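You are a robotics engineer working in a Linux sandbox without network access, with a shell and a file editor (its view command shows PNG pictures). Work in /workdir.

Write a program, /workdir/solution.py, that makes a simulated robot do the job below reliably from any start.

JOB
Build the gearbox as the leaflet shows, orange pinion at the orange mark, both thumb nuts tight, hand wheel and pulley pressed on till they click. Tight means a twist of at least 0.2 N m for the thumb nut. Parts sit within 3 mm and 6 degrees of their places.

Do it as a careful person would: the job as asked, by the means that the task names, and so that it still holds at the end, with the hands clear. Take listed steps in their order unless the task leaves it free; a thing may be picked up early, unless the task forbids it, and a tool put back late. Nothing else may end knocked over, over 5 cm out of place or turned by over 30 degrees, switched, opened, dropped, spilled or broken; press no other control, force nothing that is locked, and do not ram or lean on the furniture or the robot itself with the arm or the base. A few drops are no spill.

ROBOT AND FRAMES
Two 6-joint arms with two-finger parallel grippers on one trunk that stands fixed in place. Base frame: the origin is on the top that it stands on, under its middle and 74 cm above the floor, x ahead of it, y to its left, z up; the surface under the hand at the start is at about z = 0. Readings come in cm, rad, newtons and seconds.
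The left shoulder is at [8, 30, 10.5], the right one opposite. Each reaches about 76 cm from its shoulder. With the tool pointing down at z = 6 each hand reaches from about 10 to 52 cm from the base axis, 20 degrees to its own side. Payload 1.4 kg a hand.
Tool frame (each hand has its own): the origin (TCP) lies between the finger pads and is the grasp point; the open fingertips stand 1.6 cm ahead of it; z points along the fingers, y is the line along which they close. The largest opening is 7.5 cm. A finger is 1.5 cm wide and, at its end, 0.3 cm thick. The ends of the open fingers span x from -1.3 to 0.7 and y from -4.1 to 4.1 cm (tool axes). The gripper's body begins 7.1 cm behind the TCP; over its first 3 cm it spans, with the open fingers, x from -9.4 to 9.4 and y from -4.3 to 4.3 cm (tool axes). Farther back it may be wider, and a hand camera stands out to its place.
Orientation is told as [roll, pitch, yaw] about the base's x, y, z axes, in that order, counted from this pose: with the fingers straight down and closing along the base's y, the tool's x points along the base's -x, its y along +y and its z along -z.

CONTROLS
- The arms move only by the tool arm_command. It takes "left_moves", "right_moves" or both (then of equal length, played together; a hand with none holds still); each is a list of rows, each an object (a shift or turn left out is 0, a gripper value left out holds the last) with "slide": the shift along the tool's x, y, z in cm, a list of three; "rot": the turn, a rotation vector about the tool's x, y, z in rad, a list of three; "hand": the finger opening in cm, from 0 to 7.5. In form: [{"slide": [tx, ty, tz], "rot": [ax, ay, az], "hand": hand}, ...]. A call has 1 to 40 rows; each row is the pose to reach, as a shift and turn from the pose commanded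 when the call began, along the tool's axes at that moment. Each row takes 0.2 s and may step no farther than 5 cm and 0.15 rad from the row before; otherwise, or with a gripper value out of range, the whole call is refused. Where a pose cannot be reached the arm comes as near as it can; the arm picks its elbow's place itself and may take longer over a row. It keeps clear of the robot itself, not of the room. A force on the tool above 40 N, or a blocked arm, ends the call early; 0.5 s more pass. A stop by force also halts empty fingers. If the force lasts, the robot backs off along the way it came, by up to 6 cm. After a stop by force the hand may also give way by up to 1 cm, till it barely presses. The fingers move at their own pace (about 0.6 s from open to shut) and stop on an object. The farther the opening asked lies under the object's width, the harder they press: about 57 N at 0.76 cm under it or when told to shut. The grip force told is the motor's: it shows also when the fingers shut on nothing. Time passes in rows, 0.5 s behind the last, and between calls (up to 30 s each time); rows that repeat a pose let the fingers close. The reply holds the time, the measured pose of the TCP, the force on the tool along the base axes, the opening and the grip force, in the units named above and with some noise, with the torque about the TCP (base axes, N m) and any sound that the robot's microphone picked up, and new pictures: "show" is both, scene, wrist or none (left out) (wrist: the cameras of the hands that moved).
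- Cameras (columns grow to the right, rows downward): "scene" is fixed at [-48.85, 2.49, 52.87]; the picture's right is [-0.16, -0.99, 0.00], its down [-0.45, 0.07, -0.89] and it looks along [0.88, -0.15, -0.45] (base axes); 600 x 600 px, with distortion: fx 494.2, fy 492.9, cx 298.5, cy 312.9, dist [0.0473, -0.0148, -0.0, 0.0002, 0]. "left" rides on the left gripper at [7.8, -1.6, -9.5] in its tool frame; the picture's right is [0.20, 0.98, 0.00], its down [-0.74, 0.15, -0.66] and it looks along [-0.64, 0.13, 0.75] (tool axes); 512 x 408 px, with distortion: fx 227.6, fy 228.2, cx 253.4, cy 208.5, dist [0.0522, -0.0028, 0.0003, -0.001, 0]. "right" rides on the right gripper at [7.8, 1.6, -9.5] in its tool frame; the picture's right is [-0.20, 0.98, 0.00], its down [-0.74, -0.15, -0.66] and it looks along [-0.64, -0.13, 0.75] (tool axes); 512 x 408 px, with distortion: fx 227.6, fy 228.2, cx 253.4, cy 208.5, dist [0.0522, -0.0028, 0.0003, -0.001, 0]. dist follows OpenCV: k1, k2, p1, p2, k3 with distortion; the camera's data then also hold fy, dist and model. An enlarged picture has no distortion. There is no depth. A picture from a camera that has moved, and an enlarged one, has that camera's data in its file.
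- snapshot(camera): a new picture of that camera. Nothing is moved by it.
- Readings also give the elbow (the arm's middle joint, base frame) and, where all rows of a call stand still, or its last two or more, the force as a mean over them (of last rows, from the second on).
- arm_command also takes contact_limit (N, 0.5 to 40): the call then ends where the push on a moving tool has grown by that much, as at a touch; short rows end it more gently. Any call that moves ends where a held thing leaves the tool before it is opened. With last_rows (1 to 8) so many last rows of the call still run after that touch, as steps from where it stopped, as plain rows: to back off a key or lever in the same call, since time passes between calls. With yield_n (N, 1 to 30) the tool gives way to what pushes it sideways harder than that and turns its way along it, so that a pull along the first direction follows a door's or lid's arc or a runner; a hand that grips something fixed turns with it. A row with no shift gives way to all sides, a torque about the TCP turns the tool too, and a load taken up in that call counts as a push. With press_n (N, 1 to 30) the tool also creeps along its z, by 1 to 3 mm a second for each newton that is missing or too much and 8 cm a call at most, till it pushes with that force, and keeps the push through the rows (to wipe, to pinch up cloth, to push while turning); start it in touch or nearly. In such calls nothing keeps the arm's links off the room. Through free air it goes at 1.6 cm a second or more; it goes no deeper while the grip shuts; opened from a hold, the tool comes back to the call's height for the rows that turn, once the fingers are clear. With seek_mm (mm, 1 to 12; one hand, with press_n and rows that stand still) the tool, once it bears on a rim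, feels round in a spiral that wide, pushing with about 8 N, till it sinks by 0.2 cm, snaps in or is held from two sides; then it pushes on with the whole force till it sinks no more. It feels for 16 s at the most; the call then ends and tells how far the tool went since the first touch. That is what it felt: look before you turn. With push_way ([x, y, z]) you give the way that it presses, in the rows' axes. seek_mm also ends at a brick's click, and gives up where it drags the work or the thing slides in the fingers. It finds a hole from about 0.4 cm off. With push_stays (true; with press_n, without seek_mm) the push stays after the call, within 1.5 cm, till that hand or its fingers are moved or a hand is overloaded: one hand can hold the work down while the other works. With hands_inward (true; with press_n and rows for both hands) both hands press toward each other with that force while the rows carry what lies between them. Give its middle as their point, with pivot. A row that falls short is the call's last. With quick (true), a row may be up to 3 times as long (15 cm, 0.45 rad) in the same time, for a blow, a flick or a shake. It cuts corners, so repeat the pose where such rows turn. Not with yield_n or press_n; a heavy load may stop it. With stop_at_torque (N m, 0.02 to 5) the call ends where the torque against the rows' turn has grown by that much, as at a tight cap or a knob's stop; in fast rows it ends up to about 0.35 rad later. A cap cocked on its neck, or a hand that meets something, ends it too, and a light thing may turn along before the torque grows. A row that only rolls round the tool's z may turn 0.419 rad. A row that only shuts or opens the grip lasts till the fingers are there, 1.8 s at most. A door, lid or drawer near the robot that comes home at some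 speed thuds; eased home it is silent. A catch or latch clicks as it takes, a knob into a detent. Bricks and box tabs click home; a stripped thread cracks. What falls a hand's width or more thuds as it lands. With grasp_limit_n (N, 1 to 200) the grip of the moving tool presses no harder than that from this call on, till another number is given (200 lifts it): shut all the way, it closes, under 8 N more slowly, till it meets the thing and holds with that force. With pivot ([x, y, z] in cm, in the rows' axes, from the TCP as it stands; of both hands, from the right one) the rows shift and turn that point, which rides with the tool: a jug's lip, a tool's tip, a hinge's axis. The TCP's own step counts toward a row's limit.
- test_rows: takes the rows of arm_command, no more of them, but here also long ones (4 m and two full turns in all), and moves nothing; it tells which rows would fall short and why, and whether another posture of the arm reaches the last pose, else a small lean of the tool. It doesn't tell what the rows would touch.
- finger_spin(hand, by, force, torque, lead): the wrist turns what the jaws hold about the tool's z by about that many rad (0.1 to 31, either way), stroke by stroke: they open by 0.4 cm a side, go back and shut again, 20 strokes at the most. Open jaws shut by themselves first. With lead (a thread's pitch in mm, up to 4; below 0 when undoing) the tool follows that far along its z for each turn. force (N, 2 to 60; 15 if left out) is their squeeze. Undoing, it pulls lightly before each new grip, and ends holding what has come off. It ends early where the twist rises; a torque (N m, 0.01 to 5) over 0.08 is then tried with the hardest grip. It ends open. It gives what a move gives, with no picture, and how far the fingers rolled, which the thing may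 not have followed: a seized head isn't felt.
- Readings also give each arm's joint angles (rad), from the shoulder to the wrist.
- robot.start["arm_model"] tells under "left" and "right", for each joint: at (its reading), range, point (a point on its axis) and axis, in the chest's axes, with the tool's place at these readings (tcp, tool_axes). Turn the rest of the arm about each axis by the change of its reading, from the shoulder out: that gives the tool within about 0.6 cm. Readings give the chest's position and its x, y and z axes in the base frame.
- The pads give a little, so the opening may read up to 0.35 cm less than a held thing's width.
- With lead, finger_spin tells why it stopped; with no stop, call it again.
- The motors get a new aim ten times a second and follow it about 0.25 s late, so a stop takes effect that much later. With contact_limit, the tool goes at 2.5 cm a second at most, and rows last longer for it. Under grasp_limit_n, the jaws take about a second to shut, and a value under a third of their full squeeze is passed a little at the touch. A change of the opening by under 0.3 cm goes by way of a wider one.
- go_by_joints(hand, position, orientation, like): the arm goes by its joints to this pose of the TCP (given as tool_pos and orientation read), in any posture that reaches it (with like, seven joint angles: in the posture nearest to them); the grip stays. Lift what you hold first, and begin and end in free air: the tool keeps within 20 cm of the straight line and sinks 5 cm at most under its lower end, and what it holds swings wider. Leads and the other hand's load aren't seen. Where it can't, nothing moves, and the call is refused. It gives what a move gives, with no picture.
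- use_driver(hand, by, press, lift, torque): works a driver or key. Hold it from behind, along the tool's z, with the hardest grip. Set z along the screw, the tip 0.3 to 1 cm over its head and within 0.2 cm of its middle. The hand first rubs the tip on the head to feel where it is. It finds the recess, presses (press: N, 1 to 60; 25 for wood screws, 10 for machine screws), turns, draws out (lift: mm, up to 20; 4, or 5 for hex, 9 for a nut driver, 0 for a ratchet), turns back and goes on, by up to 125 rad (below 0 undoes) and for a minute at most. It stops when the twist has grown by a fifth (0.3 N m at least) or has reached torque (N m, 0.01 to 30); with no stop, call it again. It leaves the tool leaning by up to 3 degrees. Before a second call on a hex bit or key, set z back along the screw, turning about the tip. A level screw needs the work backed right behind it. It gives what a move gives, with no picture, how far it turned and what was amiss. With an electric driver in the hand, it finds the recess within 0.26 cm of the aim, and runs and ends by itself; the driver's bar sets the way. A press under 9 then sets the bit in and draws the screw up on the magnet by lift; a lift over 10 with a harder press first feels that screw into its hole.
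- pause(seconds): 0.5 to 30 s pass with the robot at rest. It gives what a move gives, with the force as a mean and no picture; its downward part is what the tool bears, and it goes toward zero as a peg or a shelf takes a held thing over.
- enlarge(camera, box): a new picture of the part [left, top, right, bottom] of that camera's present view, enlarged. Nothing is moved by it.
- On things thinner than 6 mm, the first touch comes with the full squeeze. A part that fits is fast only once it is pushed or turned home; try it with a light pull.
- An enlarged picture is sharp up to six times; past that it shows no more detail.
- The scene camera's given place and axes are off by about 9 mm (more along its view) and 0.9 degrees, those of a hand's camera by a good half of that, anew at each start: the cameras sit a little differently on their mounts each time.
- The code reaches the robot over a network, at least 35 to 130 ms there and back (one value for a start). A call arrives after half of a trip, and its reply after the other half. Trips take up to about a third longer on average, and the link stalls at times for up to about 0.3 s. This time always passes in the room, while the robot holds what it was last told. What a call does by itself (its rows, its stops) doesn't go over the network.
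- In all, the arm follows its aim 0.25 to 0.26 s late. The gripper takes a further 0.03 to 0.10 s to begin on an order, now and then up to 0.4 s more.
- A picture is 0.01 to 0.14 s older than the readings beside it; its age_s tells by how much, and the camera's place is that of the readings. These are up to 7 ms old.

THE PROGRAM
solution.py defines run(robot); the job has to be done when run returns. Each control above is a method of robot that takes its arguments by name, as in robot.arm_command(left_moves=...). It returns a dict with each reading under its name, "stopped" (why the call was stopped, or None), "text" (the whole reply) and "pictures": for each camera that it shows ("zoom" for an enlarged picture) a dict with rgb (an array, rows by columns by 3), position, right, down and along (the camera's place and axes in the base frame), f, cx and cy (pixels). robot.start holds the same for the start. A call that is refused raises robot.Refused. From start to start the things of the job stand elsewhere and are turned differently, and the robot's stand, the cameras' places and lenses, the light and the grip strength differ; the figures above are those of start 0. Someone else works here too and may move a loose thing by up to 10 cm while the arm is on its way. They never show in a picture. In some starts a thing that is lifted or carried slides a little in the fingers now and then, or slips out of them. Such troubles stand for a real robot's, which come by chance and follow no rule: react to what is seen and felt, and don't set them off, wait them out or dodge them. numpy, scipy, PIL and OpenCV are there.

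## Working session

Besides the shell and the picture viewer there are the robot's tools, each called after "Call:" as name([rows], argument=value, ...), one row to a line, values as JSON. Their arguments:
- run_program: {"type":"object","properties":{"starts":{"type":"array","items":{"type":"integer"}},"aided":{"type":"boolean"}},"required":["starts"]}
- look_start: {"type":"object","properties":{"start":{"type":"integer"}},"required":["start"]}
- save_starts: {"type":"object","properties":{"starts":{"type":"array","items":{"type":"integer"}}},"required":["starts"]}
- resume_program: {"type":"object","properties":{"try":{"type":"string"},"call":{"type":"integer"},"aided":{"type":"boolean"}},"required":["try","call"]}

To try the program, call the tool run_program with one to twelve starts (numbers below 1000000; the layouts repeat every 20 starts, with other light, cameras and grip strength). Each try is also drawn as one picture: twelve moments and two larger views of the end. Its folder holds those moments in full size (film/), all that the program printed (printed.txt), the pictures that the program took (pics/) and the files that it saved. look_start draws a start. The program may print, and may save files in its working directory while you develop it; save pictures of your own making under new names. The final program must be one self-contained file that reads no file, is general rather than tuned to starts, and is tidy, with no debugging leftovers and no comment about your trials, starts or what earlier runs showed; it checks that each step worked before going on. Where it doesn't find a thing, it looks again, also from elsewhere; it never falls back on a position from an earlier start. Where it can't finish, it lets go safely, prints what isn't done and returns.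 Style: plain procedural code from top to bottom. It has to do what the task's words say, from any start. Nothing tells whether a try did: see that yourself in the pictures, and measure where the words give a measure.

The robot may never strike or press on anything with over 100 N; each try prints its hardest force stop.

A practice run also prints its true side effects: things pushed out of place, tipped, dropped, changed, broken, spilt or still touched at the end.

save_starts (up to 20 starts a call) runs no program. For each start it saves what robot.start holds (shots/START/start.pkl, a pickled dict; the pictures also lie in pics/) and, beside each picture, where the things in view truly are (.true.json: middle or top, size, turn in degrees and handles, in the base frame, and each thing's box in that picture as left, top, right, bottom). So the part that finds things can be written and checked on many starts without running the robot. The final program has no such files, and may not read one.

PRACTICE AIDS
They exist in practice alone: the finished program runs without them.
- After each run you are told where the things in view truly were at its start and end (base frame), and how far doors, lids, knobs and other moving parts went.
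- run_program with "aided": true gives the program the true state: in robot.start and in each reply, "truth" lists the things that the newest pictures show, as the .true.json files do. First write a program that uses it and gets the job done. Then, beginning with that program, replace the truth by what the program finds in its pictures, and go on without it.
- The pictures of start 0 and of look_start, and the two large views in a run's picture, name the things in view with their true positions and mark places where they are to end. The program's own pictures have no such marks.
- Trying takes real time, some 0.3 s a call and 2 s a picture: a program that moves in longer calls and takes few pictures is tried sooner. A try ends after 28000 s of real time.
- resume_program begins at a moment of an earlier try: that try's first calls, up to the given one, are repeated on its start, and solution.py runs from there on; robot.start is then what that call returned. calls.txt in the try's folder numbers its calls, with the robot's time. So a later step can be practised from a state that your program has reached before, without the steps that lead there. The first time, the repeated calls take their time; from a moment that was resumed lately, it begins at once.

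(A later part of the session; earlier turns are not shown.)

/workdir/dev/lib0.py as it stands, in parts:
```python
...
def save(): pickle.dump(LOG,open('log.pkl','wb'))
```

```bash
cd /workdir; sed -n 1960,2251p solution.py
```

```text
        if all(joints is not None for joints in path):
            unstopped(follow(arm, path, touching=True))
        height = push_down(arm, seat)


def press_on(arm, seat):
    """Presses the held wheel or pulley down till it clicks."""
    home = over(arm, seat_pose(seat), 0)
    for beyond in np.arange(0.3, 1.9, 0.25):
        path = [joints_for(arm, shifted(home, (0, 0, -depth)), -0.05) for depth in (beyond - 0.12, beyond)]
        if any(joints is None for joints in path):
            break
        unstopped(follow(arm, path, touching=True))
        if "snap" in world.heard or "click" in world.heard:
            seat.home = True
            break


def measure_seated(arm, thing, margin=2.0, search=0.6):
    """Notes how high a part sits on its post. Tells whether the picture shows that."""
    seat = next(seat for seat in world.seats if seat.thing is thing)
    view = look(arm, np.vstack([carry(thing.pose, thing.kind.hull), seat_pose(seat, PLATE_TOP)[:3, 3]]), margin + 1)
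    measure_base(view)
    others, play = ([], 0.2) if seat.z > COVER_FOOT else (occluders([thing], thing.pose[:3, 3]), 0.04)
    spin = upright(0, 0, 0, wrap(heading(thing.pose) - heading(world.base.pose)))
    best = best_of(
        fit_part(view, thing.kind, seat_pose(seat, z) @ spin, (0.01, 0.01, 0.004, play, play, slack), reach, others)
        for z, slack, reach in ((seat.z, 0.2, 0.2), (seat.z + seated_height(seat), 0.5, search)))
    if best.found > 0.3:
        thing.pose = best.pose
    return best.found > 0.3 or thing.kind is not SPACER and filled_share(view, thing.kind, thing.pose) > 0.55


def seated_height(seat):
    return (inverse(seat_pose(seat)) @ seat.thing.pose)[2, 3]


def take_hold(seat):
    """Grips a part that sits on its post."""
    thing, best = seat.thing, SimpleNamespace(cost=np.inf, tool=None)
    for arm in world.arms:
        plan = best_grip(arm, thing, [station(seat.kind, thing.pose, STUD_TOP - seat.z)], best.cost)
        best = best if plan.tool is None else plan
    if best.tool is None:
        raise GiveUp("no hand can get at the " + seat.label)
    reach_for(best, measure_seated)
    shut_on(best.arm, thing)
    return best.arm


def seat_part(arm, seat):
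    """Brings the held part home on its post, lets it go and looks whether it sits."""
    with suppress(Trouble):
        if seat.kind in (WHEEL, PULLEY):
            press_on(arm, seat)
        elif seat.kind is not NUT:
            work_home(arm, seat)
    felt = height_over(arm, seat)
    let_go(arm, world.base, max(seat.mouth + 0.6, seat.z + seat.kind.height + 0.8 - seat.kind.low) - seat.z - felt)
    spin = wrap(heading(seat.thing.pose) - heading(world.base.pose))
    seat.thing.pose = seat_pose(seat, seat.z + max(felt, 0)) @ upright(0, 0, 0, spin)
    if not measure_seated(arm, seat.thing):
        lift(arm, 1.5)
        if not measure_seated(arm, seat.thing, 2.5, 0.9):
            seat.thing.state, seat.thing.holder, seat.thing, seat.home = "lost", None, None, False
            raise Trouble("the " + seat.label + " is not on its post")
    if seat.kind not in (WHEEL, PULLEY):
        seat.home = seated_height(seat) < (1.1 if seat.kind is NUT else 0.25) or felt < 0.12
    if not seat.home:
        raise Trouble("the " + seat.label + " is not home")
    if seat.kind is not NUT:
        spin = wrap(heading(seat.thing.pose) - heading(world.base.pose))
        seat.thing.pose = seat_pose(seat) @ upright(0, 0, 0, spin * (seat.kind is not COVER))


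# ------------------------------------------------------------------------------------- screwing
# The wrist's torque reading includes the joints' friction, so it is taken against a stroke made
# with open fingers.

STROKE_STEP, FIRM_TWIST, TIGHT_TWIST = 0.1, 0.17, 0.4
LEAD = 0.125 / (2 * np.pi)


def nut_strokes(arm, seat, lean):
    """The longest clockwise run of turns about the nut through which the hand can hold it."""
    grip, runs = grip_of(NUT, lean), [[]]
    hand, columns = hand_balls(arm, opening(NUT, 1.0), False), all_columns([seat.thing])
    for spin in np.arange(4 * np.pi, 0, -STROKE_STEP):
        tool = upright(*seat_pose(seat)[:3, 3], spin) @ inverse(grip)
        low, high = (joints_for(arm, shifted(tool, (0, 0, z)), 0.05) for z in (0.2, 1.5))
        if low is not None and high is not None and low[2] > -1.0 and room_at(arm, low, hand, columns)[0] > 0.2:
            runs[-1].append(spin)
        elif runs[-1]:
            runs.append([])
    longest = max(runs, key=len)
    spins = longest[max(0, (len(longest) - 31) // 2):][:31]
    worth = len(spins) - (lean / (6 * DEG)) ** 2 - 6 * sum(arm is other for other, _ in world.failures)
    return SimpleNamespace(arm=arm, thing=seat.thing, grip=grip, spins=spins, worth=worth if len(spins) > 6 else -np.inf)


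def turn_through(arm, nut, grip, spins, rest):
    """Turns the hand about the nut. Gives the twist that it reads at the end."""
    path = [joints_for(arm, upright(*nut.pose[:3, 3], spin) @ inverse(grip), -0.1) for spin in spins]
    if any(joints is None for joints in path):
        raise Trouble("a pose is out of reach")
    return unstopped(follow(arm, path, rest=rest, touching=arm.held is nut))[arm.side + "_wrist_torque"][2]


def screw_stroke(plan, idle):
    """One stroke with the nut in the fingers, about the axis that they feel. Gives the last turn and the twist there."""
    arm, nut, spins = plan.arm, plan.thing, plan.spins
    settle(arm, upright(*nut.pose[:3, 3], spins[0]) @ inverse(plan.grip))
    shut_on(arm, nut)
    spin, twist, grip = spins[0], 0.0, pose(arm.grip[:3, 3] * (1, 0, 1), plan.grip[:3, :3])
    nut.pose = tool_now(arm) @ grip
    while spin > spins[-1] + 0.05 and twist < TIGHT_TWIST:
        steps = np.maximum(spin - STROKE_STEP * (np.arange(1, 4) if twist < FIRM_TWIST else np.array([0.7])), spins[-1])
        nut.pose[2, 3] -= LEAD * (spin - steps[-1])
        spin = steps[-1]
        twist = turn_through(arm, nut, grip, steps, 2) - np.interp(spin, *idle)
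        nut.pose[:2, 3] += 0.5 * (tool_now(arm) @ grip - nut.pose)[:2, 3]
        if not holding(arm):
            raise Trouble("the thumb nut slipped out")
    relax(arm)
    nut.state, arm.held = "built", None
    set_fingers(arm, opening(NUT, 1.0))
    return spin, twist


def screw_down(seat):
    """Turns the nut down its stud, stroke by stroke, till it is tight on the cover."""
    plans = [nut_strokes(arm, seat, lean * DEG) for arm in world.arms for lean in (0, 8, -8, 16, 24)]
    plan = max(plans, key=lambda plan: plan.worth)
    if plan.worth == -np.inf:
        raise GiveUp("no hand can turn the " + seat.label)
    arm, nut, spins = plan.arm, seat.thing, plan.spins
    plan.tool = upright(*nut.pose[:3, 3], spins[0]) @ inverse(plan.grip)
    reach_for(plan, measure_seated)
    idle = [(spins[:mark + 3][-1], turn_through(arm, nut, plan.grip, spins[mark:mark + 3], 2))
            for mark in range(1, len(spins), 3)]
    idle, spin, turned_by = np.transpose(idle[::-1]), spins[-1], 0.0
    enough = 24 + max(0, seated_height(seat)) / LEAD
    while turned_by < enough:
        turn_through(arm, nut, plan.grip, np.linspace(spin, spins[0], int((spins[0] - spin) / 0.125) + 2), 1)
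        if not measure_seated(arm, nut, 0.8, 0.4):
            raise Trouble("the " + seat.label + " is not to be seen on its stud")
        spin, twist = screw_stroke(plan, idle)
        turned_by += spins[0] - spin
        if twist >= TIGHT_TWIST:
            lift(arm, 2.5)
            if measure_seated(arm, nut) and seated_height(seat) > 0.25:
                raise Trouble("the " + seat.label + " binds above the cover")
            return
    raise Trouble("the " + seat.label + " does not get tight")


# -------------------------------------------------------------------------------------- the job

def note_dropped(thing, T):
    """Notes that a thing has left the fingers over a place. It is first looked for there."""
    places = [stop.pose for stop in resting_places(thing, world.arms)] if thing.kind in (AXLE, COVER) else []
    near = [place for place in places if length((place - T)[:2, 3]) < 1.5]
    thing.pose, thing.state = near[0] if near else T, "lost" if thing.kind is AXLE and not near else "loose"
    thing.holder = world.rack if thing.kind is AXLE and near else None


def recover():
    """After trouble: notes what has left the fingers, and draws a low hand up."""
    if world.attempted:
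        world.failures.append(world.attempted)
    for arm in world.arms:
        relax(arm)
        thing = arm.held
        if thing and thing.holder is world.base:
            thing.state, arm.held = "built", None
        elif thing and not holding(arm):
            note_dropped(thing, level(foot_now(arm)))
            arm.held = None
        if thing and not arm.held or not arm.held and arm.gap < 3.0 and tool_now(arm)[2, 3] < 9:
            set_fingers(arm, opening(thing.kind, 0.8) if thing else arm.gap + 0.6)
        lowest = moved_balls(tool_now(arm), hand_balls(arm, arm.gap))[:, 2].min()
        if lowest < STUD_TOP + 0.8:
            try:
                lift(arm, STUD_TOP + 1 - lowest)
            except Trouble:
                continue


def build(seat):
    """Does one step of the leaflet, and tries again in another way after trouble."""
    world.failures, world.heard, world.daring = [], "", 0
    deadline = world.clock + STEP_SECONDS
    for _ in range(12):
        world.attempted = None
        try:
            if world.base.state == "lost" and not search([world.base], 30):
                raise GiveUp("the base is nowhere to be seen")
            if seat.thing is None:
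                arm = next((arm for arm in world.arms if arm.held), None) or fetch(seat)
                enter(arm, seat)
                seat.thing, arm.held.holder = arm.held, world.base
                seat_part(arm, seat)
            elif not seat.home:
                seat_part(take_hold(seat), seat)
            if seat.kind is NUT:
                screw_down(seat)
            seat.done = True
            return
        except (Trouble, world.robot.Refused) as trouble:
            print("%.0f s, %s: %s" % (world.clock, seat.label, trouble))
            recover()
        if world.clock > deadline:
            break
    raise GiveUp("no try at the " + seat.label + " has worked")


def rim_gap(kind, along, columns):
    """How near the outline of the base or of its cover comes to these columns, if the base is shifted along itself."""
    half_length, half_width = np.abs(kind.hull[:, :2]).max(0)
    rim = [(x, y, 0) for x in np.linspace(-half_length, half_length, 13) for y in np.linspace(-half_width, half_width, 5)]
    points = carry(level(world.base.pose) @ pose((along, 0, 0)), np.array(rim))
    return column_gaps(np.c_[points, np.zeros(len(points))], columns).min()


def draw_base_clear():
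    """If the cover would come to lie against an arm's foot, draws the base away by the gear that leads."""
    feet = robot_columns()
    parts = all_columns([thing for thing in world.things if thing is world.base or thing.holder is world.base])[len(feet):]
    along = next((x for x in (0, 3.8, -3.8, 3, -3)
                  if rim_gap(COVER, x, feet) > 1.0 and (x == 0 or rim_gap(BASE, x, parts) > 0.2)), 0)
    if along == 0:
        return
    seat = next(seat for seat in world.seats if seat.kind is (OUTPUT_GEAR if along > 0 else PINION))
    shift = along * world.base.pose[:3, 0] * (1, 1, 0)
    try:
        arm = take_hold(seat)
        seat.home = False
        slide_to(arm, shifted(tool_now(arm), shift), 0.2, touching=True)
        move_with(world.base, shifted(world.base.pose, shift))
        seat_part(arm, seat)
    except (Trouble, GiveUp, world.robot.Refused) as trouble:
        print("%.0f s, drawing the base clear: %s" % (world.clock, trouble))
        recover()
    build(seat)


def clear_hands():
    """Sets down what a hand still holds, and draws both arms in."""
    for arm in world.arms:
        for _ in range(3):
            try:
                if arm.held:
                    put_down(arm, resting_places(arm.held, [arm]))
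                if tool_now(arm)[2, 3] < 17:
                    swing = max((arm.home[0], arm.q[0]), key=lambda swing: room_at(
                        arm, tucked(arm, swing, 5), hand_balls(arm, arm.gap), all_columns())[0])
                    travel(arm, tucked(arm, swing, 5))
                break
            except (Trouble, world.robot.Refused):
                recover()


def make_thing(kind, T=None, holder=None):
    """A thing is lost, loose, held, built or fixed. Its holder is the base or the rack that it stands in."""
    return SimpleNamespace(kind=kind, pose=np.eye(4) if T is None else T, state="lost", holder=holder, seen=False)


def begin(robot):
    world.robot, world.dice, world.seats = robot, np.random.default_rng(1), leaflet_steps()
    world.arms = [make_arm(side, robot.start) for side in STANDS]
    world.base, world.rack, world.rest, world.cover = (make_thing(kind) for kind in (BASE, RACK, REST, COVER))
    world.things = ([world.base, world.rack, world.rest, world.cover]
                    + [make_thing(AXLE, pose((x, 0, 0.4)), world.rack) for x in RACK_X]
                    + [make_thing(seat.kind) for seat in world.seats if seat.kind in ROUND_PARTS])
    world.boards, world.mistakes, world.failures = [], [], []
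    world.attempted, world.heard, world.daring, world.clock = None, "", 0, robot.start["time"]


def run(robot):
    begin(robot)
    try:
        survey()
        for seat in world.seats:
            build(seat)
            print("%.0f s, %s: done" % (world.clock, seat.label))
            if seat.kind is OUTPUT_GEAR:
                draw_base_clear()
    except (GiveUp, Trouble, robot.Refused) as trouble:
        print("Stopped:", trouble)
    clear_hands()
    undone = [seat.label for seat in world.seats if not seat.done]
    print("Not done: " + ", ".join(undone) if undone else "The gearbox is built.")
```

```bash
cd /workdir; python3 - <<'E'
from PIL import Image, ImageDraw
import glob,os,re
starts=[120,122,123,125,129,130,131,132,133,134,139]
W=400
sheet=Image.new('RGB',(W*4,W*3))
for i,s in enumerate(starts):
    f=sorted(glob.glob(f'runs/033_start{s}/pics/*.png'),key=lambda p:int(os.path.basename(p).split('_')[0]))[-1]
    im=Image.open(f).convert('RGB'); im.thumbnail((W,W))
    ImageDraw.Draw(im).text((4,4),f'{s} {os.path.basename(f)}',fill=(255,255,0))
    sheet.paste(im,((i%4)*W,(i//4)*W))
sheet.save('/tmp/last_pics.png')
sheet=Image.new('RGB',(600*3,600*2))
for i,s in enumerate([122,129,131,132,134,139]):
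    f=sorted(glob.glob(f'runs/033_start{s}/film/*.png'))[-1]
    im=Image.open(f).convert('RGB').resize((600,600))
    ImageDraw.Draw(im).text((4,4),f'{s} {os.path.basename(f)}',fill=(255,255,0))
    sheet.paste(im,((i%3)*600,(i//3)*600))
sheet.save('/tmp/last_film.png')
E
```

```text
(no output)
```

View /tmp/last_pics.png

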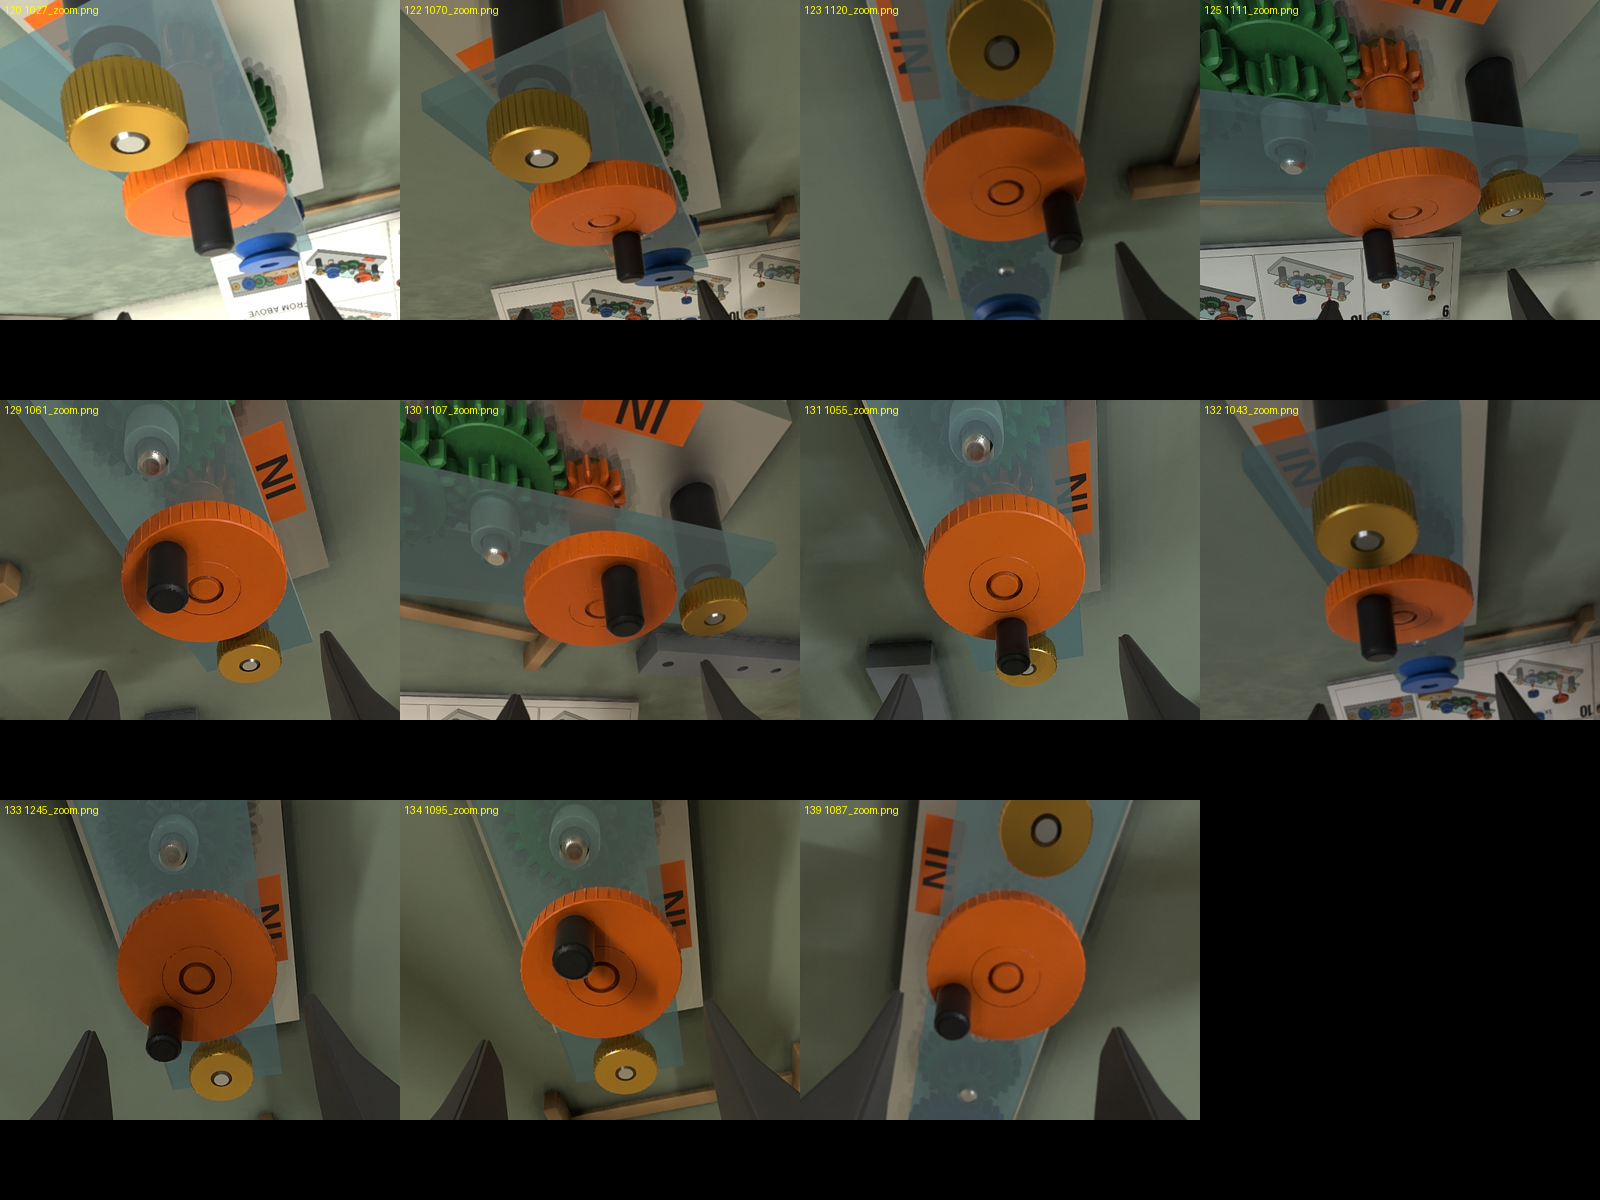

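View /tmp/last_film.png

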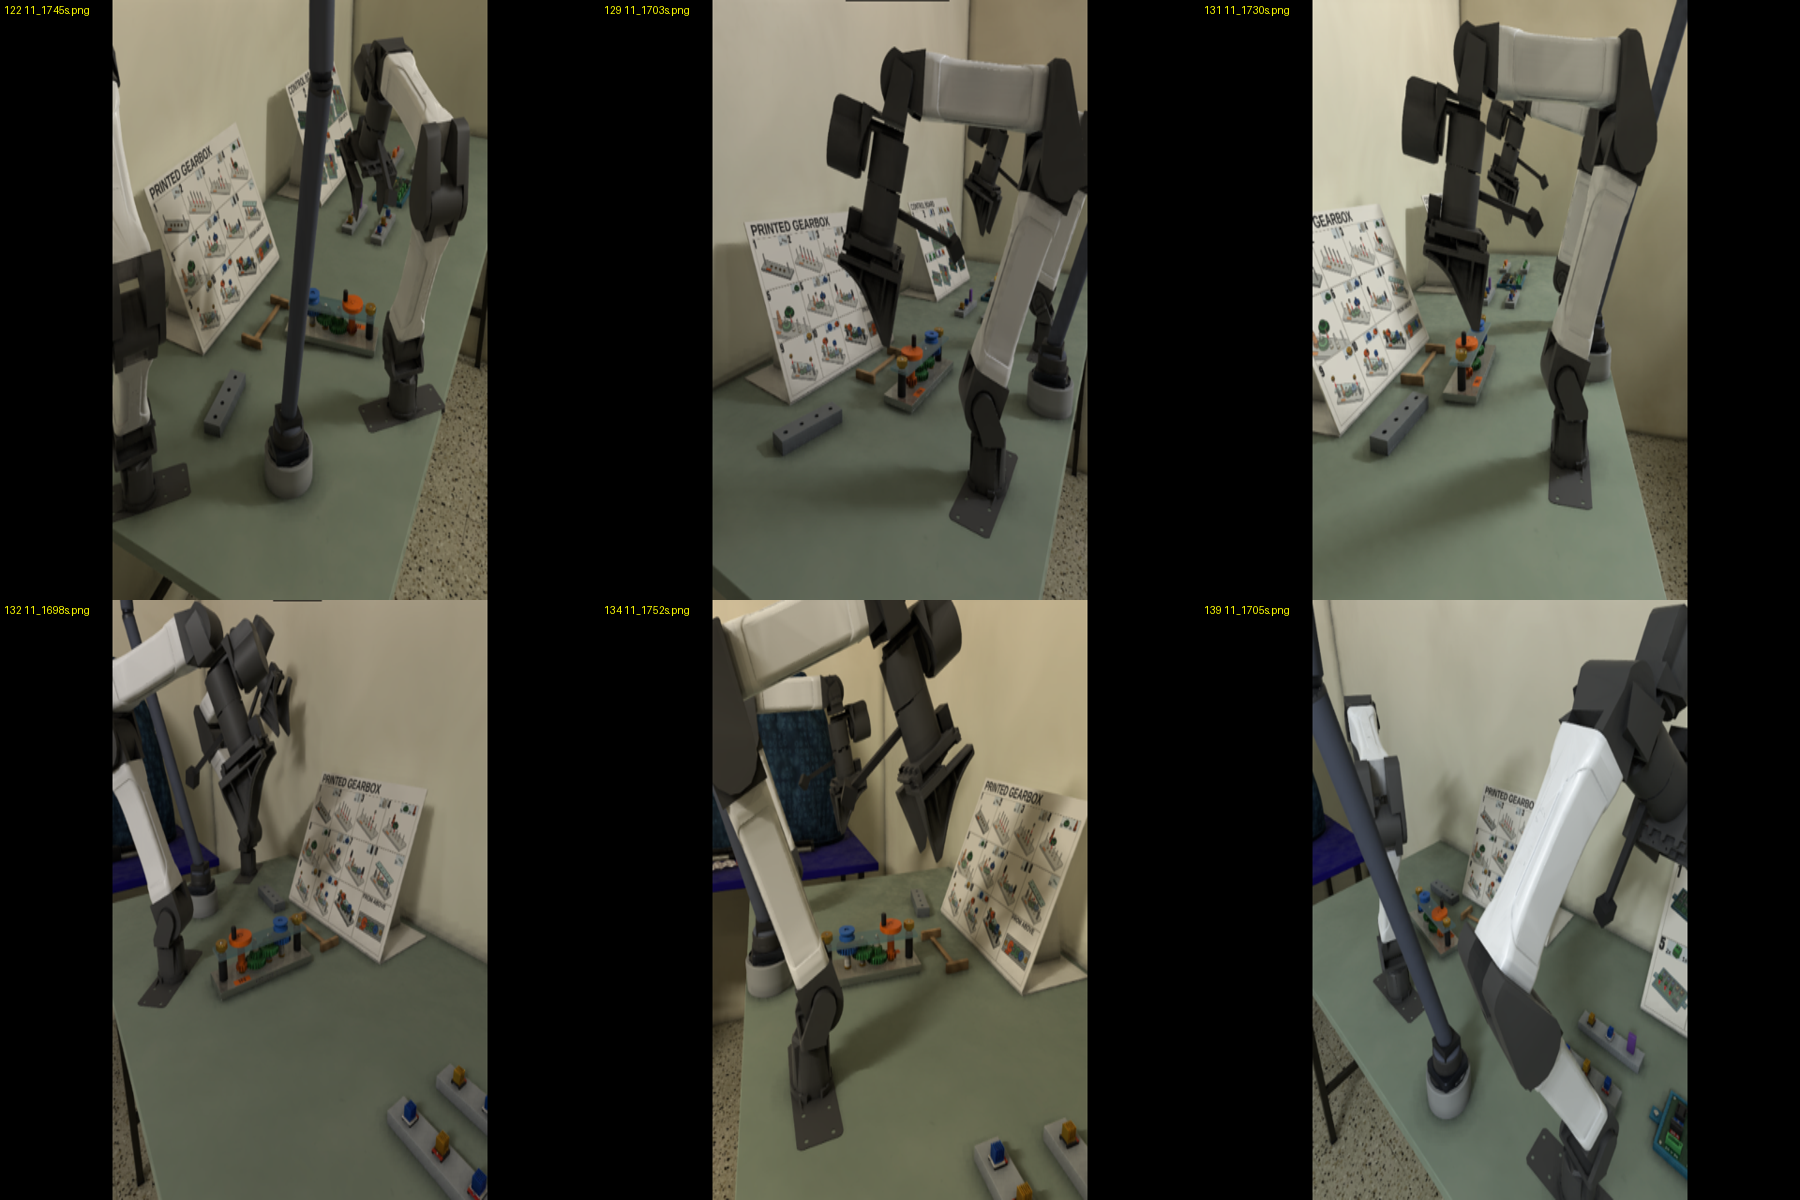

